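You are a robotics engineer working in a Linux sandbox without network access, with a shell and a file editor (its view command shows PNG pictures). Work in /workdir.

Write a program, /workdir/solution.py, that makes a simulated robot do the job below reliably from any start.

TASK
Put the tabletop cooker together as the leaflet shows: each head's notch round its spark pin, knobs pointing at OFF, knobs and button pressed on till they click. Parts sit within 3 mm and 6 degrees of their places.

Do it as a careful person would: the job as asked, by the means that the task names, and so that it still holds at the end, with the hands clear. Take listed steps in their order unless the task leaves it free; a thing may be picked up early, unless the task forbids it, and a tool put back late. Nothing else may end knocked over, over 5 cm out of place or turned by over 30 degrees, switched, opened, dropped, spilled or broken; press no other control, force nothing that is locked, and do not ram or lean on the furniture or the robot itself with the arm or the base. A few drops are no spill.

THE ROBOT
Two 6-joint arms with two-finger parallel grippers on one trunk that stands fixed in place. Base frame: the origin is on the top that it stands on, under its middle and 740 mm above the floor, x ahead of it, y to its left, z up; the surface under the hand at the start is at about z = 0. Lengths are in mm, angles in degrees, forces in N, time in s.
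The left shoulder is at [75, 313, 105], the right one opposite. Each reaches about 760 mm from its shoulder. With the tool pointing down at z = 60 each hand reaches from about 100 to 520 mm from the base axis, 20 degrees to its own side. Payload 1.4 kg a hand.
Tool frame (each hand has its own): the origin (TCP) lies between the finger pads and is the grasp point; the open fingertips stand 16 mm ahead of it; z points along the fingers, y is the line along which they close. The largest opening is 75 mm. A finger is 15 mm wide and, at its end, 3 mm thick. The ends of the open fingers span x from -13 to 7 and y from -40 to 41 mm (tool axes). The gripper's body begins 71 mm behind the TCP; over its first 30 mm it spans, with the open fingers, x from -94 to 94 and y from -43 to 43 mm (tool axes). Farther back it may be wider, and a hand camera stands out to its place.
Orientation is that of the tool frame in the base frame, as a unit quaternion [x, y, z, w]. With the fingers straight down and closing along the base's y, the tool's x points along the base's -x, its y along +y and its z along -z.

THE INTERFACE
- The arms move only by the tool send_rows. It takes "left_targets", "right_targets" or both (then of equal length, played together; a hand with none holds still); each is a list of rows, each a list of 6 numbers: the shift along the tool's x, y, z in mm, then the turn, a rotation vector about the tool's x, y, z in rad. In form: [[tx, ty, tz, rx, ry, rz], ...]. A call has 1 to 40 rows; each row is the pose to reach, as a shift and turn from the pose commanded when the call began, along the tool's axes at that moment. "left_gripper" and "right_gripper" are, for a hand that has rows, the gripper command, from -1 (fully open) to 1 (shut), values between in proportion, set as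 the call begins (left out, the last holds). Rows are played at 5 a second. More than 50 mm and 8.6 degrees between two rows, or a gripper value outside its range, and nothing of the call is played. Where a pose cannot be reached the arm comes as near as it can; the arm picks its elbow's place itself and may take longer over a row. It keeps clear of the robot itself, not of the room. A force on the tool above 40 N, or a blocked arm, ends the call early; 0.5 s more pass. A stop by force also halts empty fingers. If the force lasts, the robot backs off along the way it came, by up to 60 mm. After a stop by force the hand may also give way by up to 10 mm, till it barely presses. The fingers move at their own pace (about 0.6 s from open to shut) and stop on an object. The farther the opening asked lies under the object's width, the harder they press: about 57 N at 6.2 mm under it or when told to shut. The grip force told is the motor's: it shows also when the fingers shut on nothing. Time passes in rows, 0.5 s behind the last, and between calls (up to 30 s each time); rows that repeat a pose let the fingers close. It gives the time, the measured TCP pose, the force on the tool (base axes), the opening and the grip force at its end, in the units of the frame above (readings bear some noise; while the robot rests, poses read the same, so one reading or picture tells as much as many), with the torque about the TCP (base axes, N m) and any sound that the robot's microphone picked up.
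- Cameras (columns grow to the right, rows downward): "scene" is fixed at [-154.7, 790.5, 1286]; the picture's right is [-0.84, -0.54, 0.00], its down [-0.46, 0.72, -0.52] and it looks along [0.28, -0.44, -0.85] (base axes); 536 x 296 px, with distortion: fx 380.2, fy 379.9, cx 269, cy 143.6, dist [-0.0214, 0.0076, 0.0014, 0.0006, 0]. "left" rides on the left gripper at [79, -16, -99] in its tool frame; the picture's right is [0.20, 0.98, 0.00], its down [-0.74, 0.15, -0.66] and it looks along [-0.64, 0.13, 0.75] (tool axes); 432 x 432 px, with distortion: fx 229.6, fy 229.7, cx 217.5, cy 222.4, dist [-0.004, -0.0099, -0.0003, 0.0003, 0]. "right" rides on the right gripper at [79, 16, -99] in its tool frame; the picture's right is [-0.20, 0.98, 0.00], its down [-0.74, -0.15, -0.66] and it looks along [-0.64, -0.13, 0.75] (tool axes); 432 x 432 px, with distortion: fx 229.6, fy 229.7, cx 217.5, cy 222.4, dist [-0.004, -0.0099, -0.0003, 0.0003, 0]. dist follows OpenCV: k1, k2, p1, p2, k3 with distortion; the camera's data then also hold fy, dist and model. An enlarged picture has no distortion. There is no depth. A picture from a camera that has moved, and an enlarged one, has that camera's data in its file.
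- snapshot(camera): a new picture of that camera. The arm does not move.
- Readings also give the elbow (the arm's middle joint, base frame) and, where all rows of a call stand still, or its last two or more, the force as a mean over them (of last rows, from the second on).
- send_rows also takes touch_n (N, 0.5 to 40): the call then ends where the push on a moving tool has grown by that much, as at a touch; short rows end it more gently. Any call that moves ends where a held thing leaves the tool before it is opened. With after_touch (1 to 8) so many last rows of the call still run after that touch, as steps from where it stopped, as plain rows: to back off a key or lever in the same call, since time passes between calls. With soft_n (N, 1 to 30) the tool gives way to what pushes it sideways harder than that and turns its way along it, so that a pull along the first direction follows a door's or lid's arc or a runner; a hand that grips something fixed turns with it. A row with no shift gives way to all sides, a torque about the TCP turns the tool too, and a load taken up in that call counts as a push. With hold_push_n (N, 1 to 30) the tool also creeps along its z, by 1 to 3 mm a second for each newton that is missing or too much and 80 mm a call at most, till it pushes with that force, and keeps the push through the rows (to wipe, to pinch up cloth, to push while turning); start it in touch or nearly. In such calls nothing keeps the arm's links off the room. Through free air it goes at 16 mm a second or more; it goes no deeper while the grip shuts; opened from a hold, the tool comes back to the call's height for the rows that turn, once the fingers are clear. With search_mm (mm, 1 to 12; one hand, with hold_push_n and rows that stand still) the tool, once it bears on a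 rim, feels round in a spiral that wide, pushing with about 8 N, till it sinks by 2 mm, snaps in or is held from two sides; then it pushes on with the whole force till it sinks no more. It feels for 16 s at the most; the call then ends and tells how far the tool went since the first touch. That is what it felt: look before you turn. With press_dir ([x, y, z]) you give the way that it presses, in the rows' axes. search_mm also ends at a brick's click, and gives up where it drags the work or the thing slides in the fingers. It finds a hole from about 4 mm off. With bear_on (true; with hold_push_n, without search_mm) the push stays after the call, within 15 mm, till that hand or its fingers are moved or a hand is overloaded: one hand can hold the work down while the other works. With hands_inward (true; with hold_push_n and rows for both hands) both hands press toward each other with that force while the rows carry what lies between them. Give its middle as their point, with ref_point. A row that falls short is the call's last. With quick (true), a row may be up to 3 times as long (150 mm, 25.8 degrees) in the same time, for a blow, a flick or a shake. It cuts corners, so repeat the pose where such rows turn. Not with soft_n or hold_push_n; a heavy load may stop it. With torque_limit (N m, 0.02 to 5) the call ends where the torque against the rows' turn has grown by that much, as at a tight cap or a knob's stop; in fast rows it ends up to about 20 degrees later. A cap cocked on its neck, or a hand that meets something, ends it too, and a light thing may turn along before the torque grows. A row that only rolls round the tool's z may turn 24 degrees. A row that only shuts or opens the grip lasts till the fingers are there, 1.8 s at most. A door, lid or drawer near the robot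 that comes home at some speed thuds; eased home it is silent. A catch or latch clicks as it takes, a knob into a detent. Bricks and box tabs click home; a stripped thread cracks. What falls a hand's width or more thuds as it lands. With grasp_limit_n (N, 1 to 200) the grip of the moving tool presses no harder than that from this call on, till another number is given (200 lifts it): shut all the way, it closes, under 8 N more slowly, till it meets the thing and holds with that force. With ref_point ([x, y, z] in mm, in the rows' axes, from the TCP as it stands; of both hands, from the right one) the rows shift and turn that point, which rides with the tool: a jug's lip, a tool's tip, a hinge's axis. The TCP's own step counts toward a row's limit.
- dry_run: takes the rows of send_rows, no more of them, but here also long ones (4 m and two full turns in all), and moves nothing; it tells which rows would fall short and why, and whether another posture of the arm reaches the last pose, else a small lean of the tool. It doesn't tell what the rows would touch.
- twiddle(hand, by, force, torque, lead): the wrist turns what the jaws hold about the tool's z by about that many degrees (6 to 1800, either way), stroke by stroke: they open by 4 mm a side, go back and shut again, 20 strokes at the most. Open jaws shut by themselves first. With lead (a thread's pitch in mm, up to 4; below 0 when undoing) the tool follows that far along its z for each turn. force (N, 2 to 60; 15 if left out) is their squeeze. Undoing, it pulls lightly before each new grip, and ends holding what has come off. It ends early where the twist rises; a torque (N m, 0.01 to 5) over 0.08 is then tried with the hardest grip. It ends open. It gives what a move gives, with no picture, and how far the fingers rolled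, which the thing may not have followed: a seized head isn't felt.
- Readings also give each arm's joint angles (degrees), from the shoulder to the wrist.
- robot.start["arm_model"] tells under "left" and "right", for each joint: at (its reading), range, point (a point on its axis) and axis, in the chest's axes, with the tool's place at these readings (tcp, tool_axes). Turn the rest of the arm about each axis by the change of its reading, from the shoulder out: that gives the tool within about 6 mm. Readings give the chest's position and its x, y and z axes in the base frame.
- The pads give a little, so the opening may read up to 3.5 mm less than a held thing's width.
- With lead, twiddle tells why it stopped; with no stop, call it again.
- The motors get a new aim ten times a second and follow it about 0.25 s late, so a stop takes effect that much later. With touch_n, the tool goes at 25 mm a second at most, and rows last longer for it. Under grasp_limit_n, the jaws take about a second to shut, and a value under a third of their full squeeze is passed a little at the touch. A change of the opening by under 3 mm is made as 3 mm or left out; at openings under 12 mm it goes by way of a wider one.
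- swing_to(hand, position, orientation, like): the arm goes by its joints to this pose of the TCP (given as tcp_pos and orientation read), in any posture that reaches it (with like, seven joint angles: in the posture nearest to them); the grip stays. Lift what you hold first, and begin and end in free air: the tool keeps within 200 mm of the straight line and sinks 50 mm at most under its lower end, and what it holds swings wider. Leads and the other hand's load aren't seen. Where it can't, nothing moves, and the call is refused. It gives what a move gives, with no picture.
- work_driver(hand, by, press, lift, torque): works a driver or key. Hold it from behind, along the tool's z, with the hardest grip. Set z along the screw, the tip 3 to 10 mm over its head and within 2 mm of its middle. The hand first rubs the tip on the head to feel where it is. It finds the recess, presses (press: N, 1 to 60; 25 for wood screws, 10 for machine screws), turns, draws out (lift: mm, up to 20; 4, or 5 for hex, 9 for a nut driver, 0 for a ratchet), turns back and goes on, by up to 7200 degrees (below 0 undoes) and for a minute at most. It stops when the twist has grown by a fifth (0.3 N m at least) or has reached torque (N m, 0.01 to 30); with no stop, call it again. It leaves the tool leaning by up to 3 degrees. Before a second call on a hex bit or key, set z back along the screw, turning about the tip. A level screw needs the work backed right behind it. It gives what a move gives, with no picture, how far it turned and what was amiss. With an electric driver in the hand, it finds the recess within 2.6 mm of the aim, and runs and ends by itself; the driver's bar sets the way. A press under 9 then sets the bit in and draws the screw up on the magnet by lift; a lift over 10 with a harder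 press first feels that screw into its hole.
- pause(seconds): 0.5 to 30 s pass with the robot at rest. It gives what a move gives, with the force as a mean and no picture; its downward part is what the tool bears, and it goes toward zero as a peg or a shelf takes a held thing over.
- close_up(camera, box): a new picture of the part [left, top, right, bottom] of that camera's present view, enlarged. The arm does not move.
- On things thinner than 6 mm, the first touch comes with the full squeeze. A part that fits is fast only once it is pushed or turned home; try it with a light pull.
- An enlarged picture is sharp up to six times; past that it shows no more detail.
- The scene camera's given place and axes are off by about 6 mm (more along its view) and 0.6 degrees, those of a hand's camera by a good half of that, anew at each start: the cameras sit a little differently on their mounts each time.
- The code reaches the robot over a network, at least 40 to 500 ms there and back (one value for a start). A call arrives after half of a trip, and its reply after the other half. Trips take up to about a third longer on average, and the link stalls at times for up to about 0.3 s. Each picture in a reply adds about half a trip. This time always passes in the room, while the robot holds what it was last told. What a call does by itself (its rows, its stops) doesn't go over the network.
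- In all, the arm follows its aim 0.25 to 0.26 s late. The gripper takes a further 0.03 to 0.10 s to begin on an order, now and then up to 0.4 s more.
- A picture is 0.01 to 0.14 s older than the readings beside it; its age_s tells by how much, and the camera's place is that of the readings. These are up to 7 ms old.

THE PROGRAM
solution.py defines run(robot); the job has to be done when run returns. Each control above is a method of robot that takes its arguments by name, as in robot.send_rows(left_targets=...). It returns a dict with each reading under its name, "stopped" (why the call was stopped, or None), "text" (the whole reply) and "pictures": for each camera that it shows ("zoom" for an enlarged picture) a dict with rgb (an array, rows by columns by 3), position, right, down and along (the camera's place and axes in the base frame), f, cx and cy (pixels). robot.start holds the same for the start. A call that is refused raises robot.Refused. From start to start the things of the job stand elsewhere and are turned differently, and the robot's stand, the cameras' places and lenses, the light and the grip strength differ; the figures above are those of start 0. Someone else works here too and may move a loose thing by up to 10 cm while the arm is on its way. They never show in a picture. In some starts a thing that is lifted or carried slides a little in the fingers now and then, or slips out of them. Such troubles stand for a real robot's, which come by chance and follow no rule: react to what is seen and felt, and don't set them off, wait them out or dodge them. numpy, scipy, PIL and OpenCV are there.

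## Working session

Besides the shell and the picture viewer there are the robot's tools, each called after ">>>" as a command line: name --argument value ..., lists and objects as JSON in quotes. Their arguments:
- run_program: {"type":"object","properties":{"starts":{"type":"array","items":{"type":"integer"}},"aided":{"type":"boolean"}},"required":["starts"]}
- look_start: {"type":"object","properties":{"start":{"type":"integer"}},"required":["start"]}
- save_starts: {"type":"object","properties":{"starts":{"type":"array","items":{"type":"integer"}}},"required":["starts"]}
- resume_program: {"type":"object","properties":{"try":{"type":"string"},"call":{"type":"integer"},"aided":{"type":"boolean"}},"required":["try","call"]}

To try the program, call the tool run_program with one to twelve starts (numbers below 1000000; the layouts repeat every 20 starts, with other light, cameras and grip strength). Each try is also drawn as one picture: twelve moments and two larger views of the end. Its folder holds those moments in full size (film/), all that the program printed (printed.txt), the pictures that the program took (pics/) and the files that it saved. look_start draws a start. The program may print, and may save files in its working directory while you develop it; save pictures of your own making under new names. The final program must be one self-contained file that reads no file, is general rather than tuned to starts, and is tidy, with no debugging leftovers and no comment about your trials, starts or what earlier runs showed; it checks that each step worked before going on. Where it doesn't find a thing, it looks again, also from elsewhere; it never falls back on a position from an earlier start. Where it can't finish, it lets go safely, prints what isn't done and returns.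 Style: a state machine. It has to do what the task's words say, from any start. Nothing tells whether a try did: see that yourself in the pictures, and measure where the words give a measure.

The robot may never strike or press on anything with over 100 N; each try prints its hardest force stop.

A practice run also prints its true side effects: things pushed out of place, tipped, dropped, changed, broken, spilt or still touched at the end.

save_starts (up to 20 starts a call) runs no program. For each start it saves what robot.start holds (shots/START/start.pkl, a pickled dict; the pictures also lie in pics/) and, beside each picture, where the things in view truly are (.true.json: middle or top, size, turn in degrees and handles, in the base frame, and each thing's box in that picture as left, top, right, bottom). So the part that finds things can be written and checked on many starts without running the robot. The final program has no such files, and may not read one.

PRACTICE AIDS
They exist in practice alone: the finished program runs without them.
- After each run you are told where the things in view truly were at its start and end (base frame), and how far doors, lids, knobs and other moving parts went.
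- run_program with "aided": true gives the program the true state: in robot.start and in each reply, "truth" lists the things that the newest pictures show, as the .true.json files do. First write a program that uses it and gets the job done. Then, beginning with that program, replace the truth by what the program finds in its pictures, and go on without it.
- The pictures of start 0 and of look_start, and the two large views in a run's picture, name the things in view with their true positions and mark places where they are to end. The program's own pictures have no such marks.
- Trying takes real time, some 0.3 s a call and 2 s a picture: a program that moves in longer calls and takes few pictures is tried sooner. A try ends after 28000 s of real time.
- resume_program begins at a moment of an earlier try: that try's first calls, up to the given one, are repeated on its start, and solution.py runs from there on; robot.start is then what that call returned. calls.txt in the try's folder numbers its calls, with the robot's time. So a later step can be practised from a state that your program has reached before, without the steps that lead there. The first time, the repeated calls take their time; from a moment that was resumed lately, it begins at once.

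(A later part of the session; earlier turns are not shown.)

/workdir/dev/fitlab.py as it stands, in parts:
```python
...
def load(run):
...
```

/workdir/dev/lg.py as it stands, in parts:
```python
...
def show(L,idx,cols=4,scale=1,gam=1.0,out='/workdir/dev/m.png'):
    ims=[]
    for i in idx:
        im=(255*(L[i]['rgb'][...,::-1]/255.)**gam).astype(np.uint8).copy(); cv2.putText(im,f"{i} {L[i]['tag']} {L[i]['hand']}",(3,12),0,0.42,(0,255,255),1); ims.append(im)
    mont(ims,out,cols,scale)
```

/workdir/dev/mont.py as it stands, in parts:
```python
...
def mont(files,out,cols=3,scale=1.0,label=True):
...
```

```bash
cd /workdir; cat dev/fitlab.py dev/fit_cooker.py dev/fit_parts.py dev/fit_finger.py dev/lg.py dev/mont.py
```

```text
"""multi-image fitting of parametric models (development only)"""
import sys,pickle,time
sys.path.insert(0,'/workdir/dev')
from mont import mont
exec(open('/workdir/src/a_geom.py').read()); exec(open('/workdir/src/b_solids.py').read())
np.set_printoptions(precision=2,suppress=True,linewidth=170)
class Pic:
    def __init__(s,d):
        s.d=d; s.rgb=d['rgb']; s.f=np.array([d['f'],d.get('fy',d['f'])]); s.c=np.array([d['cx'],d['cy']])-0.5; s.dist=d.get('dist')
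        s.C=pose(Rotation.from_matrix(np.c_[d['right'],d['down'],d['along']]).as_matrix(),d['position'])
        s.tone=cv2.GaussianBlur(np.sqrt(s.rgb.astype('f4')+10),(0,0),0.7); s.mask=None
        s.tone=cv2.GaussianBlur(s.rgb.astype('f4'),(0,0),0.7)
    def project(s,P):
        xy=P[...,:2]/np.maximum(P[...,2:],1)
        if s.dist is not None:
            k1,k2,p1,p2,_=s.dist; x,y=xy[...,0],xy[...,1]; r2=np.minimum(x*x+y*y,2.5)
            xy=xy*(1+k1*r2+k2*r2*r2)[...,None]+np.stack([2*p1*x*y+p2*(r2+2*x*x),p1*(r2+2*y*y)+2*p2*x*y],-1)
        return xy*s.f+s.c
def alledges(solids,eye):
    E=[s.edges(eye) for s in solids]
    return np.vstack([e[0] for e in E]),np.vstack([e[1] for e in E]),np.concatenate([np.full(len(e[0]),s.dark) for e,s in zip(E,solids)])
def visible(solids,M,pic):
    eye=inv(M)[:3,3]; P,Tn,dark=alledges(solids,eye)
    Q=apply(M,P); uv=pic.project(Q); h,w=pic.rgb.shape[:2]
    ok=(Q[:,2]>20)&(uv>3).all(1)&(uv<[w-4,h-4]).all(1)
    if pic.mask is not None: ok[ok]&=~pic.mask[uv[ok,1].astype(int),uv[ok,0].astype(int)]
    i=np.flatnonzero(ok); P,Tn,dark=P[i],Tn[i],dark[i]
    d=norm(P-eye,axis=1); side=unit(np.cross(P-eye,Tn))
    ok=first_hit(solids,eye,unit(P-eye+side*.03))>d-.4; ok|=first_hit(solids,eye,unit(P-eye-side*.03))>d-.4
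    ds=[s for s in solids if s.dark]
    a=np.isinf(first_hit(ds,eye,unit(P-eye+side*.05))); b=np.isinf(first_hit(ds,eye,unit(P-eye-side*.05)))
    ok&=~dark|(a!=b); side[b]*=-1
    i,P,Tn,side,dark=i[ok],P[ok],Tn[ok],side[ok],dark[ok]
    uv=uv[i]; t=unit(pic.project(apply(M,P+Tn*.1))-uv); n=np.c_[t[:,1],-t[:,0]]
    n*=np.sign(((pic.project(apply(M,P+side*.1))-uv)*n).sum(1))[:,None]
    return i,P,uv,n,dark
def measure(pic,uv,n,dark,sig):
    R=int(3*sig+3); s=np.arange(-R,R+.1,.5); t=np.c_[-n[:,1],n[:,0]]; pr=0
    for k in(-1,0,1):
        g=(uv[:,None]+n[:,None]*s[:,None]+t[:,None]*k).astype('f4'); pr=pr+cv2.remap(pic.tone,g[...,0],g[...,1],cv2.INTER_CUBIC,borderMode=cv2.BORDER_REPLICATE)/3
    G=pr[:,2:]-pr[:,:-2]; m=np.where(dark[:,None],np.maximum(G.mean(2),0),norm(G,axis=2)/1.73); s=s[1:-1]
    pk=(m[:,1:-1]>m[:,:-2])&(m[:,1:-1]>=m[:,2:])&(m[:,1:-1]>1.5)
    off=s[1:-1]+.25*(m[:,:-2]-m[:,2:])/np.minimum(m[:,:-2]-2*m[:,1:-1]+m[:,2:],-1e-6)
    sc=np.where(pk,m[:,1:-1]**np.where(dark,1,.5)[:,None]*np.exp(-.5*np.clip(off/sig,-9,9)**2),0); j=sc.argmax(1); r=np.arange(len(uv))
    return np.where(sc[r,j]>0,off[r,j],0),np.where(sc[r,j]>0,np.minimum(1,m[r,j+1]/6),0)
def bundle(pics,solids_of,poses_of,x,sd,sigs=(8,5,3,2,1.5,1,1),verbose=True):
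    "solids_of(x)->list per pic or single list; poses_of(x)->list of model-in-camera poses"
    x=np.array(x,float); x0=x.copy(); sd=np.array(sd,float)
    for sig in sigs:
        S=solids_of(x); Ms=poses_of(x); obs=[]
        for p,M in zip(pics,Ms):
            i,P,uv,n,dark=visible(S,M,p)
            if len(i)==0: obs.append(None); continue
            off,w=measure(p,uv,n,dark,sig); obs.append((i,uv,n,off,w/(1+(off/(.6*sig))**2)**2,P))
        off=np.concatenate([o[3] for o in obs if o]); w=np.concatenate([o[4] for o in obs if o]); J=np.zeros((len(off),len(x)))
        for k in range(len(x)):
            e=min(sd[k]*1e-3,1e-3); y=x.copy(); y[k]+=e; S2=solids_of(y); M2=poses_of(y); a=0
            for p,M,Mb,o in zip(pics,Ms,M2,obs):
                if not o: continue
                if S2 is not S or not np.array_equal(M,Mb):
                    P=o[5]
                    if S2 is not S:
                        P=alledges(S2,inv(M)[:3,3])[0]; P=P[o[0]] if len(P)>o[0].max() else o[5]; P=np.where((abs(P-o[5]).max(1)<5*e)[:,None],P,o[5])
                    J[a:a+len(o[0]),k]=((p.project(apply(Mb,P))-o[1])*o[2]).sum(1)/e
                a+=len(o[0])
        W=w/(.5*sig)**2; H=J.T@(J*W[:,None])+np.diag(sd**-2.); x+=np.linalg.solve(H,J.T@(W*off)-(x-x0)/sd**2)
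        if verbose: print('sig',sig,'n',len(off),'inl %.2f'%np.mean((abs(off)<1)&(w>0)),'rms %.2f'%np.sqrt((w*off**2).sum()/w.sum()))
    return x,np.sqrt(np.diag(np.linalg.inv(H))),[np.mean((abs(o[3])<1)&(o[4]>0)) if o else 0 for o in obs]
def memo(fn,n):
    c={}
    def g(x):
        k=tuple(x[:n])
        if k not in c:
            if len(c)>200: c.clear()
            c[k]=fn(*k)
        return c[k]
    return g
def draw(pic,S,M,sc=2,gam=.7,txt=''):
    im=cv2.resize((255*(pic.rgb[...,::-1]/255.)**gam).astype('u1'),None,fx=sc,fy=sc,interpolation=cv2.INTER_CUBIC)
    i,P,uv,n,dark=visible(S,M,pic)
    for (u,v),d in zip((uv+.5)*sc-.5,dark): cv2.circle(im,(int(u*16),int(v*16)),14,(0,255,0) if d else (0,0,255),-1,cv2.LINE_AA,4)
    cv2.putText(im,txt,(3,14),0,.5,(0,255,255)); return im
def fingermask(pic,base):
    "mask from median of plain pictures"
    g=np.stack(np.meshgrid(np.arange(432.),np.arange(432.)),-1); uv=base[0].project(np.dstack([(g-pic.c)/pic.f*100,np.full((432,432),100.)])).astype('f4')
    pic.mask=cv2.remap(base[1],uv[...,0],uv[...,1],0,borderMode=cv2.BORDER_REPLICATE)>0
def load(run):
    L=[Pic(d) for d in pickle.load(open(f'/workdir/runs/{run}/log.pkl','rb'))]
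    for h in('left','right'):
        pl=[p for p in L if p.d['hand']==h and p.dist is not None and p.d['w']>74]
        if not pl: continue
        m=(np.percentile([p.rgb.mean(2) for p in pl],80,axis=0)<55).astype('u1'); m[330:]=1; m=cv2.dilate(cv2.morphologyEx(m,cv2.MORPH_CLOSE,np.ones((25,25))),np.ones((7,7)))
        for p in L:
            if p.d['hand']==h: fingermask(p,(pl[0],m))
    return L
from fitlab import *
names='bx by so sr sri sh dr dh br bh kx ky wr wh kr kh tr th pr pa prr ph c1 c2 c3 c4 c5 ox oy'.split()
v0=[40,78,58,8.5,4.75,5,30.5,3,14.5,16,-78,78,9,1,3,13,3,13,25.5,0,2,26,.5,.8,.3,1,.5,0,0]
def cooker(bx,by,so,sr,sri,sh,dr,dh,br,bh,kx,ky,wr,wh,kr,kh,tr,th,pr,pa,prr,ph,c1,c2,c3,c4,c5,ox,oy):
    S=[]
    for s in(1,-1):
        for a,b in itertools.product((1,-1),(1,-1)): S.append(Lathe([(sr,0),(sr,sh-c5),(sr-c5,sh),(sri+c5,sh),(sri,sh-c5),(sri,0)],(bx+a*so,s*by+b*so),24,True))
        S.append(Lathe([(dr,0),(dr,dh-c1),(dr-c1,dh),(br,dh),(br,bh-c2),(br-c2,bh),(0,bh)],(bx,s*by)))
        S.append(Lathe([(prr,dh),(prr,ph-1),(prr-1,ph),(0,ph)],(bx+pr*np.cos(np.radians(pa)),s*(by-pr*np.sin(np.radians(pa)))),8))
        S.append(Lathe([(wr,0),(wr,wh-c3),(wr-c3,wh),(kr,wh),(kr,kh-c4),(kr-c4,kh),(0,kh)],(kx,s*ky),24))
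    S.append(Lathe([(wr,0),(wr,wh-c3),(wr-c3,wh),(tr,wh),(tr,th-c4),(tr-c4,th),(0,th)],(kx,0),24))
    return S
def init(p,W):
    "match dark blobs to the sockets"
    S=cooker(*v0); best=None
    M0=inv(p.C)@W; g=cv2.GaussianBlur(p.rgb.mean(2).astype('f4'),(0,0),2); g[p.mask]=np.nan
    bg=cv2.dilate(np.nan_to_num(g),np.ones((41,41))); dk=np.nan_to_num(1-g/bg,nan=.3)
    C=np.array([s.middle+[6*np.cos(a),6*np.sin(a),0] for s in S if s.dark for a in range(6)]); O=np.array([s.middle+[14*np.cos(a),14*np.sin(a),0] for s in S if s.dark for a in range(6)])
    def val(M,C):
        uv=p.project(apply(M,C)).astype(int); ok=((uv>=0)&(uv<432)).all(1); r=np.full(len(C),.3); r[ok]=dk[uv[ok,1],uv[ok,0]]; return r.sum()
    for yaw in range(-6,7,2):
        for dx in range(-18,19,3):
            for dy in range(-18,19,3):
                M=M0@shift(dx,dy)@turn('z',yaw); v=val(M,C)-val(M,O)
                if best is None or v>best[0]: best=(v,M)
    return best[1]
if __name__=='__main__':
    pics=[];grp=[];M0=[];info=[]
    for run,W in(('004_start4',shift(350,130,55)),('004_start1',shift(336,76,55)@turn('z',-2))):
        for p in load(run):
            if p.d['tag'] not in('cooker','shaft','stem','burner'): continue
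            if p.dist is not None:
                M=init(p,W); S=cooker(*v0)
                x,_,sc=bundle([p],lambda x:S,lambda x:[nudge(M,x)],np.zeros(6),spread(8,3),(4,3,2,1.5,1),False); M0.append(nudge(M,x)); info.append((run,p.d['hand'],p.d['T'],p.d['q'],p.C))
            pics.append(p); grp.append(len(M0)-1)
    n=len(v0); so=memo(cooker,n); sd=np.ones(n)*2; sd[0]=sd[1]=1e-3
    def po(x):
        Ms=[nudge(M,x[n+6*k:n+6*k+6]) for k,M in enumerate(M0)]; return [turn('y',np.degrees(x[n-2]/p.f[0]))@turn('x',-np.degrees(x[n-1]/p.f[0]))@inv(p.C)@info[g][4]@Ms[g] for g,p in zip(grp,pics)]
    x,e,sc=bundle(pics,so,po,np.r_[v0,np.zeros(6*len(M0))],np.r_[sd,np.tile(spread(8,3),len(M0))],(5,4,3,3,2,2,1.5,1,1))
    print({k:round(float(a),2) for k,a in zip(names,x)}); print(np.array(sc))
    pickle.dump((x[:n],[nudge(M,x[n+6*k:n+6*k+6]) for k,M in enumerate(M0)],info),open('/workdir/dev/ck.pkl','wb'))
    Ms=po(x); pick=[next(i for i,p in enumerate(pics) if p.d['tag']==t and p.dist is None and i>=k) for t,k in(('cooker',0),('shaft',20),('stem',20),('burner',34))]
    mont([draw(pics[i],so(x),Ms[i]) for i in pick],'/workdir/dev/m.png',2)
from fitlab import *
import json
exec(open('/workdir/src/d_vision.py').read())
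def drip(R,H,ri,t,w,c): return [Lathe([(R,0),(R,H),(R-w,H),(R-w,t),(ri+c,t),(ri,t-c),(ri,0)],count=72)]
def head(R,H,h,rc,rb,c,c2,nx,ny):
    e=np.sqrt((R-c)**2-ny**2)
    return [Lathe([(R,0),(R,h-c),(R-c,h),(rc,h),(rc,H-c2),(rc-c2,H),(rb,H),(rb,0)],notch=(20,ny),plain=(7,)),Lines([[(e,ny,h),(nx,ny,h)],[(nx,ny,h),(nx,-ny,h)],[(nx,-ny,h),(e,-ny,h)]],1)]
def flame(R,H,ri,c,c2): return [Lathe([(R,c),(R,H-c),(R-c,H),(ri+c2,H),(ri,H-c2),(ri,c2)])]
def lid(R,H,h,c,rs): return [Lathe([(0,0),(rs,0),(rs,h),(R-c,h),(R,h+c),(R,H-c),(R-c,H),(0,H)],dark=True,count=72)]
def button(R,H,c,rd): return [Lathe([(R,0),(R,H-c),(R-c,H),(rd,H),(0,H)],count=36)]
def knob(R,H,h,x0,x1,w,b,c,mx,mw): return [Lathe([(0,0),(R-c,0),(R,c),(R,h-c),(R-c,h),(0,h)],dark=True),box((x0,x1),(-w,w),(h-1,H),bevel=b,dark=True,pitch=1.5),Lines([[(x1-1,mw,H),(mx,mw,H)],[(mx,mw,H),(mx,-mw,H)],[(mx,-mw,H),(x1-1,-mw,H)]],1)]
def support(a,H,w,z0,z1,lr,pw,px,pz,b,lc):
    S=[]
    for y in(0,90,180,270):
        k=dict(yaw=y,dark=True,bevel=b)
        S+=[box((a-w,a+w),(-a-w,a+w),(z0,z1),**k),box((a-w,a+w),(-pw,pw),(z0,H),**k),box((px,a+w),(-pw,pw),(pz,H),**k),Lathe([(0,0),(lr-lc,0),(lr,lc),(lr,z0+1),(0,z0+1)],apply(turn('z',y),[a,a,0])[:2],12,True)]
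    return S
P={'drip ring':(drip,[53,11,32,2.5,2,1]),'burner head':(head,[28,20,13,16.3,11.5,.8,1,22.2,5.6]),'flame ring':(flame,[22.5,14,17,.4,1]),'burner lid':(lid,[26,12,6,1,15]),'spark button':(button,[10,18,1,8]),
 'cooker knob':(knob,[16.5,27,14,-16.5,16.5,5.4,1.2,.8,4.5,1.2]),'pan support':(support,[58,46,3,20,28,3.6,2.5,28,38,.6,1])}
def truth(s):
    return [t for c in('scene','left','right') for t in json.load(open(f'/workdir/shots/{s}/pics/000_{c}.true.json'))['things']]
if __name__=='__main__':
  allp=[(run,p) for run in('004_start1','004_start4','005_start19','005_start2') for p in load(run) if p.dist is None and p.d['tag'] in sys.argv[1:]]
  ims=[]
  for name in sys.argv[1:]:
    fn,v0=P[name]; S=fn(*v0); pics=[];W0=[]
    for run,p in allp:
        if p.d['tag']!=name: continue
        t=min([t for t in truth(int(run.split('start')[1])) if t['name']==name],key=lambda t:norm(np.array(t['centre'])-p.d['T'][:3,3]))
        if t['tilt']>5: continue
        W=shift(*t['centre'])@turn('z',t['yaw']+90)@shift(z=-t['size'][2]/2)
        v=View(p.d,p.C); v.covered=p.mask
        fs=[fit([v],S,slide(v,S,W@turn('z',a),25),spread(15,4),blur=(3,2,1,.5)) for a in((-4,0,4) if name=='pan support' else (0,))]; f=max(fs,key=lambda f:f.support)
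        print('%.2f'%f.support,end=' ')
        if f.support>.35: pics.append(p); W0.append(f.pose)
    SIG=(6,5,4,4,3,3,2,2,1.5,1,1) if S[0].dark else (1.5,)*5+(1,)*6
    n=len(v0); so=memo(fn,n); sd=np.ones(n)*2; sd[0]=1e-3; sd[1]=.02 if name!="cooker knob" else 2
    po=lambda x:[inv(p.C)@nudge(W,x[n+6*k:n+6*k+6]) for k,(p,W) in enumerate(zip(pics,W0))]
    x,e,sc=bundle(pics,so,po,np.r_[v0,np.zeros(6*len(W0))],np.r_[sd,np.tile(spread(8,2),len(W0))],SIG,False)
    print(name,dict(zip(fn.__code__.co_varnames,x[:n].round(2).tolist())),np.array(sc))
    o=np.argsort(sc)[::-1]
    for i in o[[0,len(o)//2]]: ims.append(draw(pics[i],so(x),po(x)[i],1.33))
  mont(ims,'m.png',3)
from fitlab import *
# sections: z_hi_side, xhi, yin, yout | z_lo_side, xlo, yin, yout
v0=np.array([[16,4,0,1.5, 16,-6,0,1.5],[-3,6,0,6, -3,-16,0,5],[-55,9,2,28, -55,-60,2,20]],float)
def fingers(v,w):
    v=np.reshape(v,(-1,8)); S=[]
    for s in(1,-1):
        sec=[[(x,s*(y+w/2),z) for z,x,a,b in r.reshape(2,4) for y in(a,b)] for r in v]
        for a,b in zip(sec,sec[1:]): S.append(Block(a+b,1.5,True))
    return S
from scipy.optimize import least_squares
pics=[];grp=[]
for gi,run in enumerate(('005_start19','005_start2')):
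    for p in load(run):
        if p.d['tag']=='finger' and p.dist is None and p.d['w']>3: p.mask=None; pics.append(p); grp.append(2*gi+(p.d['hand']=='right'))
def sil(v,p,m):
    M=inv(nudge(inv(p.d['T'])@p.C,np.r_[m,0,0,0])); v=np.reshape(v,(-1,8)); out=[]
    for s in(1,-1):
        sec=[[(x,s*(y+p.d['w']/2),z) for z,x,a,b in r.reshape(2,4) for y in(a,b)] for r in v]
        for a,b in zip(sec,sec[1:]): out.append(ConvexHull(p.project(apply(M,a+b))).equations)
    return out,M

def po(x): return [inv(nudge(inv(p.d['T'])@p.C,np.r_[x[24+3*g:27+3*g],0,0,0])) for p,g in zip(pics,grp)]
x=np.r_[v0.ravel(),np.zeros(12)]
for g in range(4):
    data=[]
    for p,gg,M in zip(pics,grp,po(x)):
        if gg==g:
            i,P,uv,n,dark=visible(fingers(v0,p.d['w']),M,p); k=P[:,2]>0; im=cv2.GaussianBlur(p.tone.mean(2),(0,0),2.5)
            data.append((p,P[k],n[k],cv2.Sobel(im,-1,1,0),cv2.Sobel(im,-1,0,1)))
    def sc(m):
        t=0
        for p,P,n,gx,gy in data:
            uv=p.project(apply(inv(nudge(inv(p.d['T'])@p.C,np.r_[m,0,0,0])),P)).round().astype(int); t+=(gx[uv[:,1],uv[:,0]]*n[:,0]+gy[uv[:,1],uv[:,0]]*n[:,1]).sum()
        return t
    x[24+3*g:27+3*g]=max(itertools.product(np.arange(-8,8.1,1),repeat=3),key=sc)
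print(x[24:].reshape(4,3))
sd=np.r_[np.array([[.01,3,.3,1,1,3,.3,1],[5,3,.5,2,5,5,.5,2],[.1,5,2,5,.1,10,2,5]]).ravel(),np.ones(12)*3]
for sig in(12,12,8,8,5,3,2,1.5,1,1):
    pts=[]
    for p,M in zip(pics,po(x)):
        i,P,uv,n,dark=visible(fingers(x[:24],p.d['w']),M,p); off,w=measure(p,uv,n,dark,sig); k=(w>.9)&(uv[:,1]<370); pts.append((uv+n*off[:,None])[k])
    def res(x):
        o=[]
        for p,g,c in zip(pics,grp,pts):
            E,_=sil(x[:24],p,x[24+3*g:27+3*g]); o.append(np.min([(c@e[:,:2].T+e[:,2]).max(1) for e in E],0)*np.where(c[:,1]<210,2,1)/sig)
        return np.r_[np.concatenate(o),(x-np.r_[v0.ravel(),np.zeros(12)])/sd]
    w=1/np.sqrt(1+res(x)**2); w[-36:]=1
    x=least_squares(lambda x:res(x)*w,x,max_nfev=4).x; print(sig,np.median(abs(res(x)))*sig)
print(x[:24].reshape(3,8)); print(x[24:].reshape(4,3),x[24:].reshape(4,3).mean(0))
pickle.dump(x,open('fing.pkl','wb'))
mont([draw(pics[i],fingers(x[:24],pics[i].d['w']),po(x)[i])[200:700] for i in(0,2,5,11)],'m.png',2)
import pickle,sys,cv2,numpy as np
sys.path.insert(0,'/workdir/dev')
from mont import mont
def show(L,idx,cols=4,scale=1,gam=1.0,out='/workdir/dev/m.png'):
    ims=[]
    for i in idx:
        im=(255*(L[i]['rgb'][...,::-1]/255.)**gam).astype(np.uint8).copy(); cv2.putText(im,f"{i} {L[i]['tag']} {L[i]['hand']}",(3,12),0,0.42,(0,255,255),1); ims.append(im)
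    mont(ims,out,cols,scale)
import sys,cv2,numpy as np,glob,os
def mont(files,out,cols=3,scale=1.0,label=True):
    ims=[]
    for f in files:
        im=cv2.imread(f) if isinstance(f,str) else f
        if scale!=1: im=cv2.resize(im,None,fx=scale,fy=scale,interpolation=cv2.INTER_CUBIC if scale>1 else cv2.INTER_AREA)
        im=im.copy()
        if label and isinstance(f,str): cv2.putText(im,os.path.basename(f)[:-4],(3,12),0,0.42,(0,255,255),1)
        ims.append(im)
    h=max(i.shape[0] for i in ims); w=max(i.shape[1] for i in ims)
    rows=(len(ims)+cols-1)//cols
    M=np.zeros((rows*h,min(cols,len(ims))*w,3),np.uint8)
    for k,im in enumerate(ims): M[k//cols*h:k//cols*h+im.shape[0],k%cols*w:k%cols*w+im.shape[1]]=im
    cv2.imwrite(out,M)
if __name__=='__main__':
    mont(sys.argv[4:],sys.argv[1],int(sys.argv[2]),float(sys.argv[3]))
```

```bash
cd /workdir; cat solution.py | sed -n 64,200p; ls pics runs/005_start2 runs/005_start2/film; python3 - <<'E'
import json
for s in (0,2):
    d=json.load(open(f'/workdir/shots/{s}/pics/000_scene.true.json'))
    for t in d['things']: print(t)
E
```

```text
        return p
def run(robot):
    np.set_printoptions(precision=2,suppress=True,linewidth=170)
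    tr=robot.start['truth']
    H={n:Hand(robot,n) for n in('left','right')}
    ck=np.array([t for t in tr if t['name']=='tabletop cooker'][0]['centre'])
    def go(h,p,yaw,pitch=0,roll=0,**k):
        G=T(down(yaw,pitch,roll),p); q,m=h.kin.ik(G,h.q)
        if m<1: print('skip',p,yaw,pitch,roll,m); return False
        h.move(G,hold=2,**k); return True
    for n,h in H.items():
        sg=1 if n=='left' else -1
        go(h,[330,300*sg,170],0,15)
        for t in tr:
            c=np.array(t['centre'])
            if (c[1]-ck[1])*sg<0 or t['name'] not in('pan support','cooker knob','burner head','burner lid','drip ring'): continue
            az=np.degrees(np.arctan2(c[1]-300*sg,c[0]-60)); far=c[0]>350
            for off,z,dy,pit in(((30,150,0,22),(-40,130,0,20),(-10,120,25,20),(-60,70,0,30)) if far else ((0,110,60,0),(0,110,-60,0))):
                if t['name']=='pan support' and z<100: off=-110
                if go(h,np.r_[c[:2],z]+rz(az+dy)@[off,0,0],az+dy,pit):
                    h.snap(t['name']); dist=np.linalg.norm(c-h.pic['position'])
                    h.snap(t['name'],c,min(6,432/(229*(t['size'][0]*1.3+35)/dist)))
        go(h,[330,300*sg,170],0,15)
        go(h,[ck[0]-70,ck[1]+45*sg,95],-35*sg,10)
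        for w in(75,55,30,8,0):
            h.rows([[0]*6]*2,grip=w); h.snap('finger'); h.snap('finger',zoom=2,uv=(216,216))
        h.rows([[0]*6]*2,grip=75)
        go(h,[ck[0]-10,ck[1]+60*sg,140],-35*sg,15)
        h.snap('hyst'); tot=np.zeros(3); p0=h.T.copy()
        if n=='left':
          for ax in range(3):
            for s in(1,1,1,1,1,5,-1,-1,-1,-1,-1,-5):
                d=np.zeros(6); d[ax]=s; h.rows([d]); tot+=d[:3]; h.snap('hyst'); D=inv(p0)@h.T
                print(n,tot,D[:3,3],np.degrees(logr(D[:3,:3])),h.F)
        rng=np.random.default_rng(0)
        for i in range(8):
            d=np.r_[rng.normal(size=3)*6-tot,0,0,0]; h.rows([d/2,d]); tot+=d[:3]; D=inv(p0)@h.T; e0=D[:3,3]-tot; h.snap('hyst')
            h.rows([np.array([1,1,1,.004,.004,.01])*a for a in(4,-3.5,3,-2.5,2,-1.5,1,-.5,0)]); D=inv(p0)@h.T; h.snap('hyst')
            print(n,'dither',d[:3],e0,D[:3,3]-tot)
        go(h,[330,300*sg,170],0,15)
    go(H['left'],[300,90,130],0,0); go(H['right'],[300,-60,170],80,15)
    for yaw in(0,-45,-85):
        go(H['left'],[300,90,130],yaw,0); H['right'].snap('other'); H['right'].snap('other',H['left'].T[:3,3]+[0,0,30],2.5)
    pickle.dump(H['left'].log+H['right'].log,open('log.pkl','wb'))
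pics:

runs/005_start2:
calls.txt
film
film.png
log.pkl
pics
printed.txt
solution.py

runs/005_start2/film:
00_0s.png
01_18s.png
02_30s.png
03_49s.png
04_65s.png
05_81s.png
06_93s.png
07_114s.png
08_141s.png
09_167s.png
10_187s.png
11_214s.png
{'name': 'tabletop cooker', 'centre': [358.0, 130.0, 41.0], 'size': [320.0, 256.0, 81.0], 'yaw': -90.0, 'tilt': 0, 'foot_top_z': [0.0, 81.0], 'box': [203, 92, 298, 181]}
{'name': 'drip ring', 'centre': [220.0, 548.0, 14.0], 'size': [106.0, 106.0, 11.0], 'yaw': -171.0, 'tilt': 9, 'foot_top_z': [-3.0, 31.0], 'box': [199, 224, 231, 257]}
{'name': 'burner head', 'centre': [413.0, 362.0, 20.0], 'size': [56.0, 56.0, 20.0], 'yaw': -115.0, 'tilt': 0, 'foot_top_z': [10.0, 30.0]}
{'name': 'flame ring', 'centre': [373.0, 558.0, 17.0], 'size': [45.0, 45.0, 14.0], 'yaw': 47.0, 'tilt': 0, 'foot_top_z': [10.0, 24.0], 'box': [172, 212, 186, 227]}
{'name': 'burner lid', 'centre': [204.0, 338.0, 12.0], 'size': [52.0, 52.0, 12.0], 'yaw': -6.0, 'tilt': 26, 'foot_top_z': [-5.0, 30.0], 'box': [247, 188, 261, 202]}
{'name': 'pan support', 'centre': [522.0, 516.0, 28.0], 'size': [124.0, 124.0, 46.0], 'yaw': -85.0, 'tilt': 5, 'foot_top_z': [0.0, 56.0], 'box': [131, 169, 175, 211]}
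{'name': 'drip ring', 'centre': [244.0, -268.0, 16.0], 'size': [106.0, 106.0, 11.0], 'yaw': -27.0, 'tilt': 0, 'foot_top_z': [10.0, 21.0], 'box': [310, 72, 335, 93]}
{'name': 'burner head', 'centre': [398.0, -110.0, 20.0], 'size': [56.0, 56.0, 20.0], 'yaw': -68.0, 'tilt': 0, 'foot_top_z': [10.0, 30.0], 'box': [267, 86, 281, 97]}
{'name': 'flame ring', 'centre': [454.0, -198.0, 17.0], 'size': [45.0, 45.0, 14.0], 'yaw': 33.0, 'tilt': 0, 'foot_top_z': [10.0, 24.0], 'box': [268, 69, 279, 78]}
{'name': 'burner lid', 'centre': [253.0, -80.0, 16.0], 'size': [52.0, 52.0, 12.0], 'yaw': -80.0, 'tilt': 0, 'foot_top_z': [10.0, 22.0], 'box': [293, 105, 306, 116]}
{'name': 'pan support', 'centre': [452.0, -316.0, 28.0], 'size': [124.0, 124.0, 46.0], 'yaw': -104.0, 'tilt': 4, 'foot_top_z': [0.0, 56.0], 'box': [269, 45, 307, 72]}
{'name': 'cooker knob', 'centre': [585.0, 376.0, 14.0], 'size': [33.0, 36.0, 27.0], 'yaw': 85.0, 'tilt': 0, 'foot_top_z': [0.0, 27.0], 'box': [162, 149, 173, 160]}
{'name': 'cooker knob', 'centre': [529.0, -140.0, 19.0], 'size': [33.0, 36.0, 27.0], 'yaw': -98.0, 'tilt': 23, 'foot_top_z': [-1.0, 39.0], 'box': [248, 72, 257, 80]}
{'name': 'spark button', 'centre': [365.0, 488.0, 19.0], 'size': [20.0, 20.0, 18.0], 'yaw': 72.0, 'tilt': 0, 'foot_top_z': [10.0, 28.0]}
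{'name': 'drying board', 'centre': [353.0, -191.0, 5.0], 'size': [250.0, 320.0, 10.0], 'yaw': -93.0, 'tilt': 0, 'foot_top_z': [0.0, 10.0], 'box': [247, 54, 337, 121]}
{'name': 'drying board', 'centre': [373.0, 445.0, 5.0], 'size': [250.0, 320.0, 10.0], 'yaw': -90.0, 'tilt': 0, 'foot_top_z': [0.0, 10.0], 'box': [145, 152, 251, 247]}
{'name': 'tabletop cooker', 'centre': [381.0, 87.0, 41.0], 'size': [320.0, 256.0, 81.0], 'yaw': -88.0, 'tilt': 0, 'foot_top_z': [0.0, 81.0], 'box': [171, 73, 280, 169]}
{'name': 'drip ring', 'centre': [234.0, 459.0, 16.0], 'size': [106.0, 106.0, 11.0], 'yaw': -90.0, 'tilt': 0, 'foot_top_z': [10.0, 21.0], 'box': [169, 212, 208, 250]}
{'name': 'burner head', 'centre': [413.0, 312.0, 20.0], 'size': [56.0, 56.0, 20.0], 'yaw': -115.0, 'tilt': 0, 'foot_top_z': [10.0, 30.0], 'box': [167, 155, 186, 172]}
{'name': 'flame ring', 'centre': [333.0, 312.0, 17.0], 'size': [45.0, 45.0, 14.0], 'yaw': -90.0, 'tilt': 0, 'foot_top_z': [10.0, 24.0], 'box': [188, 168, 203, 183]}
{'name': 'burner lid', 'centre': [253.0, 312.0, 16.0], 'size': [52.0, 52.0, 12.0], 'yaw': -90.0, 'tilt': 0, 'foot_top_z': [10.0, 22.0], 'box': [206, 180, 223, 196]}
{'name': 'pan support', 'centre': [438.0, 442.0, 33.0], 'size': [124.0, 124.0, 46.0], 'yaw': -173.0, 'tilt': 0, 'foot_top_z': [10.0, 56.0], 'box': [111, 164, 170, 216]}
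{'name': 'drip ring', 'centre': [204.0, -339.0, 16.0], 'size': [106.0, 106.0, 11.0], 'yaw': 53.0, 'tilt': 0, 'foot_top_z': [10.0, 21.0], 'box': [314, 57, 342, 79]}
{'name': 'burner head', 'centre': [380.0, -163.0, 20.0], 'size': [56.0, 56.0, 20.0], 'yaw': -69.0, 'tilt': 0, 'foot_top_z': [10.0, 30.0], 'box': [259, 70, 274, 84]}
{'name': 'flame ring', 'centre': [358.0, -279.0, 17.0], 'size': [45.0, 45.0, 14.0], 'yaw': -4.0, 'tilt': 0, 'foot_top_z': [10.0, 24.0], 'box': [281, 56, 293, 67]}
{'name': 'burner lid', 'centre': [220.0, -152.0, 16.0], 'size': [52.0, 52.0, 12.0], 'yaw': -94.0, 'tilt': 0, 'foot_top_z': [10.0, 22.0], 'box': [294, 90, 308, 101]}
{'name': 'pan support', 'centre': [457.0, -323.0, 28.0], 'size': [124.0, 124.0, 46.0], 'yaw': -92.0, 'tilt': 4, 'foot_top_z': [0.0, 56.0], 'box': [251, 31, 293, 61]}
{'name': 'cooker knob', 'centre': [557.0, 393.0, 14.0], 'size': [33.0, 36.0, 27.0], 'yaw': -86.0, 'tilt': 0, 'foot_top_z': [0.0, 27.0], 'box': [121, 155, 135, 167]}
{'name': 'cooker knob', 'centre': [459.0, -169.0, 24.0], 'size': [33.0, 36.0, 27.0], 'yaw': -94.0, 'tilt': 0, 'foot_top_z': [10.0, 37.0], 'box': [246, 62, 255, 72]}
{'name': 'spark button', 'centre': [325.0, 471.0, 19.0], 'size': [20.0, 20.0, 18.0], 'yaw': -38.0, 'tilt': 0, 'foot_top_z': [10.0, 28.0], 'box': [158, 213, 167, 221]}
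{'name': 'drying board', 'centre': [334.0, -243.0, 5.0], 'size': [250.0, 320.0, 10.0], 'yaw': -94.0, 'tilt': 0, 'foot_top_z': [0.0, 10.0], 'box': [237, 39, 336, 110]}
{'name': 'drying board', 'centre': [373.0, 395.0, 5.0], 'size': [250.0, 320.0, 10.0], 'yaw': -90.0, 'tilt': 0, 'foot_top_z': [0.0, 10.0], 'box': [105, 142, 233, 253]}
```

View /workdir/start0/pics/000_scene.png

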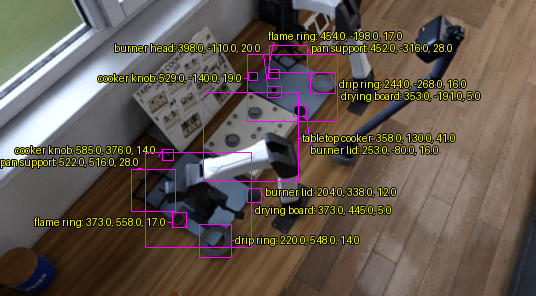

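```bash
cd /workdir/dev; python3 - <<'E'
import pickle
from lg import show
L=pickle.load(open('/workdir/runs/005_start2/log.pkl','rb'))
print([(i,d['tag'],d['hand'][0],'dist' in d) for i,d in enumerate(L)])
idx=[i for i,d in enumerate(L) if 'dist' in d and d['tag'] not in('finger','hyst')]
show(L,idx[::max(1,len(idx)//12)][:12],4)
E
```

```text
[(0, 'drip ring', 'l', True), (1, 'drip ring', 'l', False), (2, 'drip ring', 'l', True), (3, 'drip ring', 'l', False), (4, 'burner head', 'l', True), (5, 'burner head', 'l', False), (6, 'burner head', 'l', True), (7, 'burner head', 'l', False), (8, 'burner head', 'l', True), (9, 'burner head', 'l', False), (10, 'burner head', 'l', True), (11, 'burner head', 'l', False), (12, 'burner lid', 'l', True), (13, 'burner lid', 'l', False), (14, 'burner lid', 'l', True), (15, 'burner lid', 'l', False), (16, 'pan support', 'l', True), (17, 'pan support', 'l', False), (18, 'pan support', 'l', True), (19, 'pan support', 'l', False), (20, 'pan support', 'l', True), (21, 'pan support', 'l', False), (22, 'pan support', 'l', True), (23, 'pan support', 'l', False), (24, 'cooker knob', 'l', True), (25, 'cooker knob', 'l', False), (26, 'cooker knob', 'l', True), (27, 'cooker knob', 'l', False), (28, 'cooker knob', 'l', True), (29, 'cooker knob', 'l', False), (30, 'finger', 'l', True), (31, 'finger', 'l', False), (32, 'finger', 'l', True), (33, 'finger', 'l', False), (34, 'finger', 'l', True), (35, 'finger', 'l', False), (36, 'finger', 'l', True), (37, 'finger', 'l', False), (38, 'finger', 'l', True), (39, 'finger', 'l', False), (40, 'hyst', 'l', True), (41, 'hyst', 'l', True), (42, 'hyst', 'l', True), (43, 'hyst', 'l', True), (44, 'hyst', 'l', True), (45, 'hyst', 'l', True), (46, 'hyst', 'l', True), (47, 'hyst', 'l', True), (48, 'hyst', 'l', True),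 (49, 'hyst', 'l', True), (50, 'hyst', 'l', True), (51, 'hyst', 'l', True), (52, 'hyst', 'l', True), (53, 'hyst', 'l', True), (54, 'hyst', 'l', True), (55, 'hyst', 'l', True), (56, 'hyst', 'l', True), (57, 'hyst', 'l', True), (58, 'hyst', 'l', True), (59, 'hyst', 'l', True), (60, 'hyst', 'l', True), (61, 'hyst', 'l', True), (62, 'hyst', 'l', True), (63, 'hyst', 'l', True), (64, 'hyst', 'l', True), (65, 'hyst', 'l', True), (66, 'hyst', 'l', True), (67, 'hyst', 'l', True), (68, 'hyst', 'l', True), (69, 'hyst', 'l', True), (70, 'hyst', 'l', True), (71, 'hyst', 'l', True), (72, 'hyst', 'l', True), (73, 'hyst', 'l', True), (74, 'hyst', 'l', True), (75, 'hyst', 'l', True), (76, 'hyst', 'l', True), (77, 'hyst', 'l', True), (78, 'hyst', 'l', True), (79, 'hyst', 'l', True), (80, 'hyst', 'l', True), (81, 'hyst', 'l', True), (82, 'hyst', 'l', True), (83, 'hyst', 'l', True), (84, 'hyst', 'l', True), (85, 'hyst', 'l', True), (86, 'hyst', 'l', True), (87, 'hyst', 'l', True), (88, 'hyst', 'l', True), (89, 'hyst', 'l', True), (90, 'hyst', 'l', True), (91, 'hyst', 'l', True), (92, 'hyst', 'l', True), (93, 'drip ring', 'r', True), (94, 'drip ring', 'r', False), (95, 'drip ring', 'r', True), (96, 'drip ring', 'r', False), (97, 'burner head', 'r', True), (98, 'burner head', 'r', False), (99, 'burner head', 'r', True), (100, 'burner head', 'r', False), (101, 'burner head', 'r', True), (102, 'burner head', 'r', False), (103, 'burner head', 'r', True), (104, 'burner head', 'r', False), (105, 'burner lid', 'r', True), (106, 'burner lid', 'r', False), (107, 'burner lid', 'r', True), (108, 'burner lid', 'r', False), (109, 'pan support', 'r', True), (110, 'pan support', 'r', False), (111, 'pan support', 'r', True), (112, 'pan support', 'r', False), (113, 'pan support', 'r', True), (114, 'pan support',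 'r', False), (115, 'pan support', 'r', True), (116, 'pan support', 'r', False), (117, 'cooker knob', 'r', True), (118, 'cooker knob', 'r', False), (119, 'cooker knob', 'r', True), (120, 'cooker knob', 'r', False), (121, 'cooker knob', 'r', True), (122, 'cooker knob', 'r', False), (123, 'cooker knob', 'r', True), (124, 'cooker knob', 'r', False), (125, 'finger', 'r', True), (126, 'finger', 'r', False), (127, 'finger', 'r', True), (128, 'finger', 'r', False), (129, 'finger', 'r', True), (130, 'finger', 'r', False), (131, 'finger', 'r', True), (132, 'finger', 'r', False), (133, 'finger', 'r', True), (134, 'finger', 'r', False), (135, 'hyst', 'r', True), (136, 'hyst', 'r', True), (137, 'hyst', 'r', True), (138, 'hyst', 'r', True), (139, 'hyst', 'r', True), (140, 'hyst', 'r', True), (141, 'hyst', 'r', True), (142, 'hyst', 'r', True), (143, 'hyst', 'r', True), (144, 'hyst', 'r', True), (145, 'hyst', 'r', True), (146, 'hyst', 'r', True), (147, 'hyst', 'r', True), (148, 'hyst', 'r', True), (149, 'hyst', 'r', True), (150, 'hyst', 'r', True), (151, 'hyst', 'r', True), (152, 'other', 'r', True), (153, 'other', 'r', False), (154, 'other', 'r', True), (155, 'other', 'r', False), (156, 'other', 'r', True), (157, 'other', 'r', False)]
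```

View /workdir/dev/m.png

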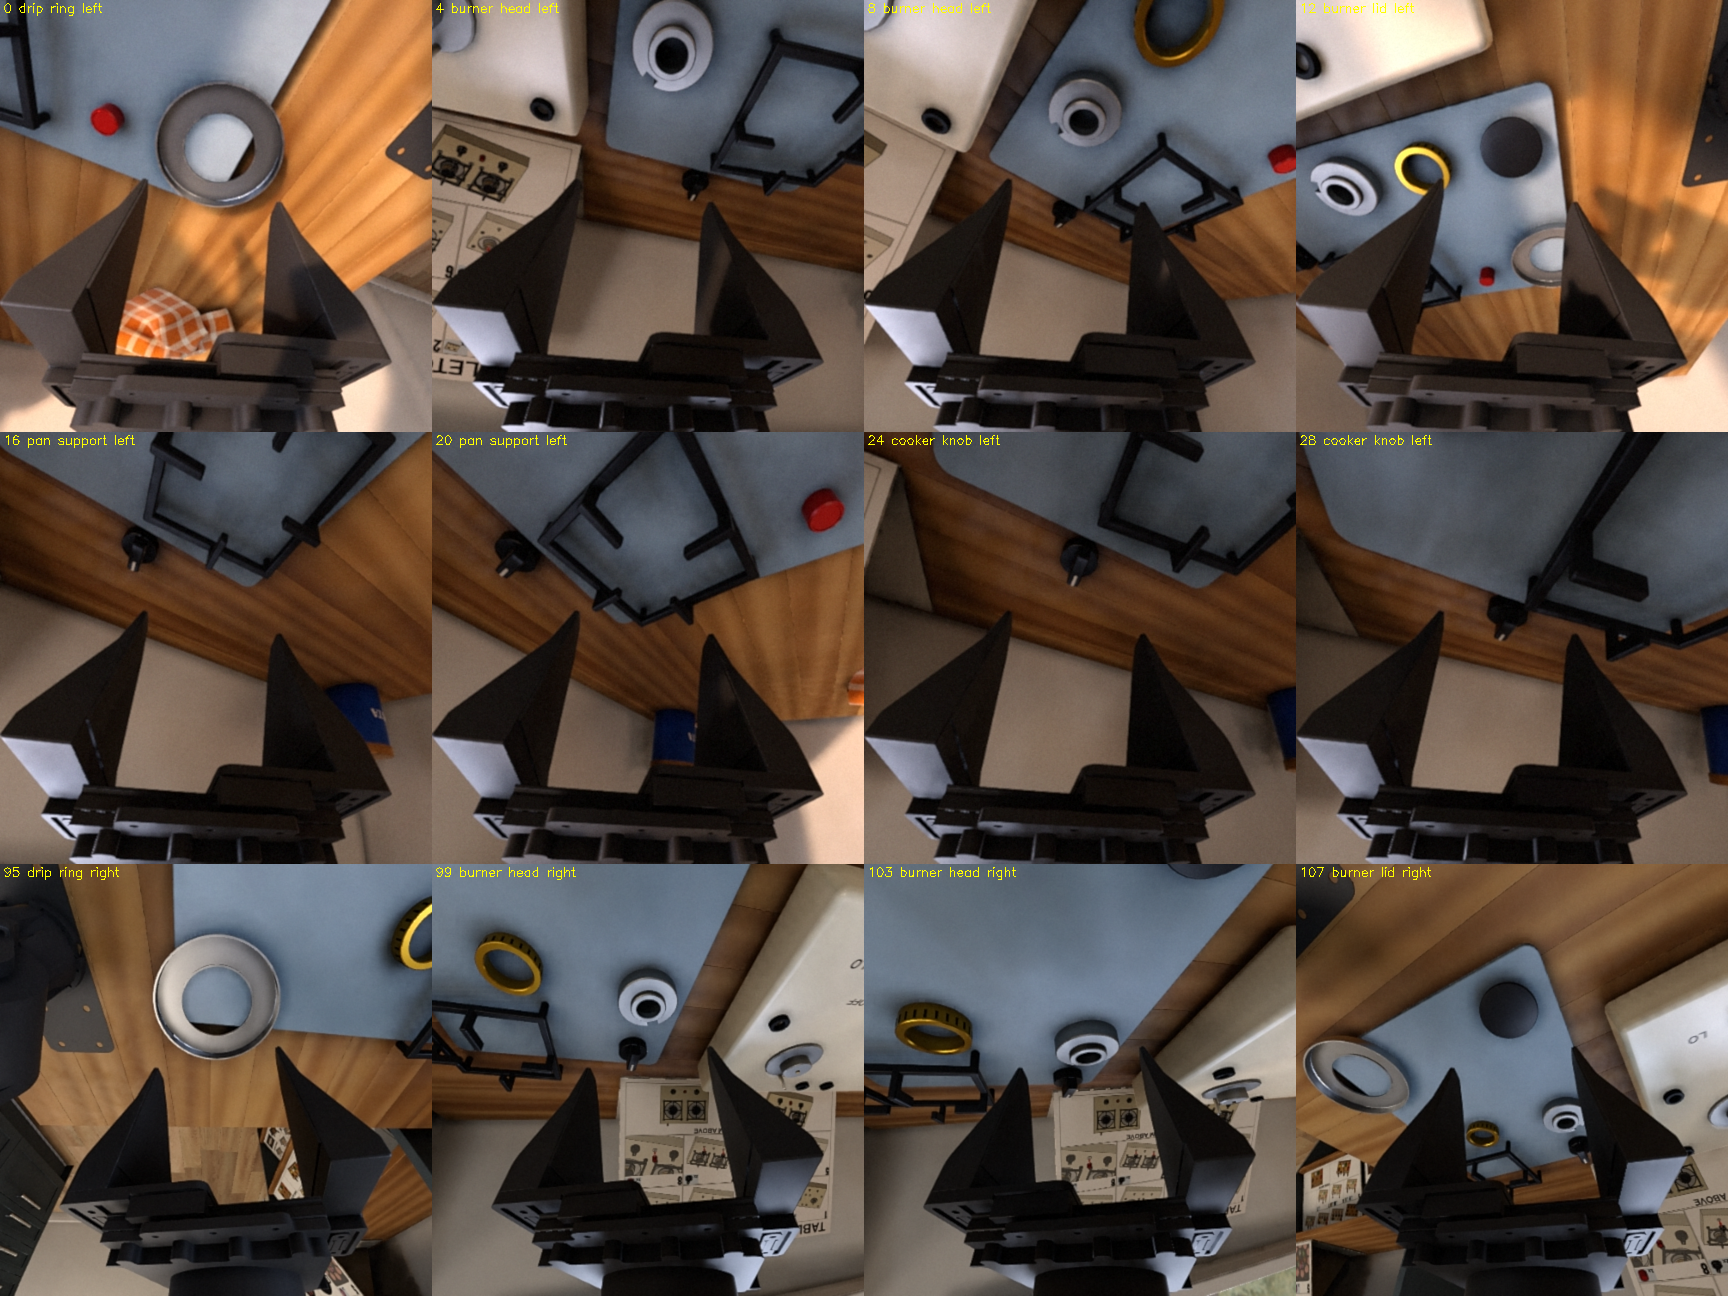

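```bash
cd /workdir/dev; cat > lay.py <<'E'
import json,numpy as np,cv2,pickle
from mont import mont
def truth(s):
    o=[]
    for c in('scene','left','right'):
        for t in json.load(open(f'/workdir/shots/{s%20}/pics/000_{c}.true.json'))['things']:
            if 'centre' in t and 'size' in t and not any(u['name']==t['name'] and u['centre']==t['centre'] for u in o): o.append(t)
    return o
if __name__=='__main__':
  ims=[]
  col={'drip ring':(150,150,150),'burner head':(255,120,0),'flame ring':(0,190,220),'burner lid':(0,0,0),'pan support':(0,0,0),'cooker knob':(180,0,180),'spark button':(0,0,255)}
  for s in range(20):
    im=np.full((290,470,3),255,'u1'); k=.36
    P=lambda p:(int(270-p[1]*k),int(280-p[0]*k))
    for sg in(1,-1):
        for r in(5,480): cv2.circle(im,P((60,300*sg)),int(r*k),(0,200,0),1)
    T=truth(s)
    for t in T:
        c=np.array(t['centre'][:2]); a=np.radians(t['yaw']); R=np.array([[np.cos(a),-np.sin(a)],[np.sin(a),np.cos(a)]]); cc=col.get(t['name'],(200,170,120))
        if t['name'] in col and t['name']!='pan support':
            cv2.circle(im,P(c),int(t['size'][0]/2*k),cc,2)
            if t['name'] in('burner head','cooker knob'): cv2.line(im,P(c),P(c+R@[0,45]),cc,2)
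        else: cv2.polylines(im,[np.array([P(c+R@(np.array(q)*t['size'][:2])/2) for q in((1,1),(1,-1),(-1,-1),(-1,1))])],True,cc)
        if t['tilt']>2: cv2.putText(im,str(t['tilt']),P(c),0,.4,(0,0,255))
    cv2.putText(im,f"{s} n={sum(t['name'] in col for t in T)}",(3,14),0,.5,(0,0,0)); ims.append(im)
  mont(ims,'m.png',4)
E
python3 lay.py; python3 -c "
import pickle
s=pickle.load(open('/workdir/shots/0/start.pkl','rb')); print(s['arm_model']); print(s.keys()); print({k:v for k,v in s['pictures']['left'].items() if k!='rgb'})"
```

```text
{'left': {'at': [-41.9, 5.27, 0.0, 101.06, 73.38, 90.6, -41.68], 'range': [[-148.0, 173.0], [-88.0, 118.0], [0.0, 0.0], [2.0, 175.0], [-88.0, 88.0], [2.0, 178.0], [-118.0, 118.0]], 'point': [[60.0, 300.0, -40.9], [74.9, 313.3, 0.0], [74.9, 313.3, 0.0], [92.9, 329.5, 262.9], [280.5, 497.8, 251.6], [310.2, 524.4, 177.8], [280.7, 498.5, 142.3]], 'axis': [[0.0, 0.0, -1.0], [-0.6678, 0.7444, 0.0], [0.0, 0.0, 0.0], [-0.6678, 0.7444, 0.0], [-0.6678, 0.7444, 0.0], [0.7444, 0.6678, 0.0051], [0.0032, -0.0113, 0.9999]], 'slides': [False, False, False, False, False, False, False], 'tcp': [236.3, 499.8, 11.5], 'tool_axes': [[-1.0, -0.0039, 0.0031], [-0.0038, 0.9999, 0.0113], [-0.0032, 0.0113, -0.9999]]}, 'right': {'at': [0.35, 25.89, 0.0, 73.56, 81.96, 89.79, 0.63], 'range': [[-148.0, 173.0], [-88.0, 118.0], [0.0, 0.0], [2.0, 175.0], [-88.0, 88.0], [2.0, 178.0], [-118.0, 118.0]], 'point': [[60.0, -300.0, -40.9], [80.0, -299.9, 0.0], [80.0, -299.9, 0.0], [195.3, -299.1, 237.5], [446.8, -297.6, 256.5], [484.5, -297.4, 181.6], [444.1, -297.5, 147.2]], 'axis': [[0.0, 0.0, 1.0], [-0.0061, 1.0, 0.0], [0.0, 0.0, 0.0], [-0.0061, 1.0, 0.0], [-0.0061, 1.0, 0.0], [-0.9997, -0.0061, 0.0246], [-0.0246, 0.0035, -0.9997]], 'slides': [False, False, False, False,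 False, False, False], 'tcp': [396.9, -296.8, 17.4], 'tool_axes': [[-0.9997, 0.0048, 0.0246], [0.0049, 1.0, 0.0033], [-0.0246, 0.0035, -0.9997]]}}
dict_keys(['stopped', 'text', 'time_s', 'left_tcp_pos', 'left_orientation', 'left_contact_force', 'left_torque', 'left_gripper_width', 'left_grasp_force', 'left_joint angles', 'left_elbow', 'right_tcp_pos', 'right_orientation', 'right_contact_force', 'right_torque', 'right_gripper_width', 'right_grasp_force', 'right_joint angles', 'right_elbow', 'chest position', 'chest axes', 'pictures', 'arm_model'])
{'position': array([157. , 482.5, 216. ]), 'right': array([-0.2055,  0.9785,  0.0126]), 'down': array([0.7408, 0.1472, 0.6553]), 'along': array([ 0.6394,  0.144 , -0.7553]), 'f': 229.6, 'cx': 217.5, 'cy': 222.4, 'fy': 229.7, 'dist': array([-0.004 , -0.0099, -0.0003,  0.0003,  0.    ]), 'model': 'radial', 'age_s': 0.099}
```

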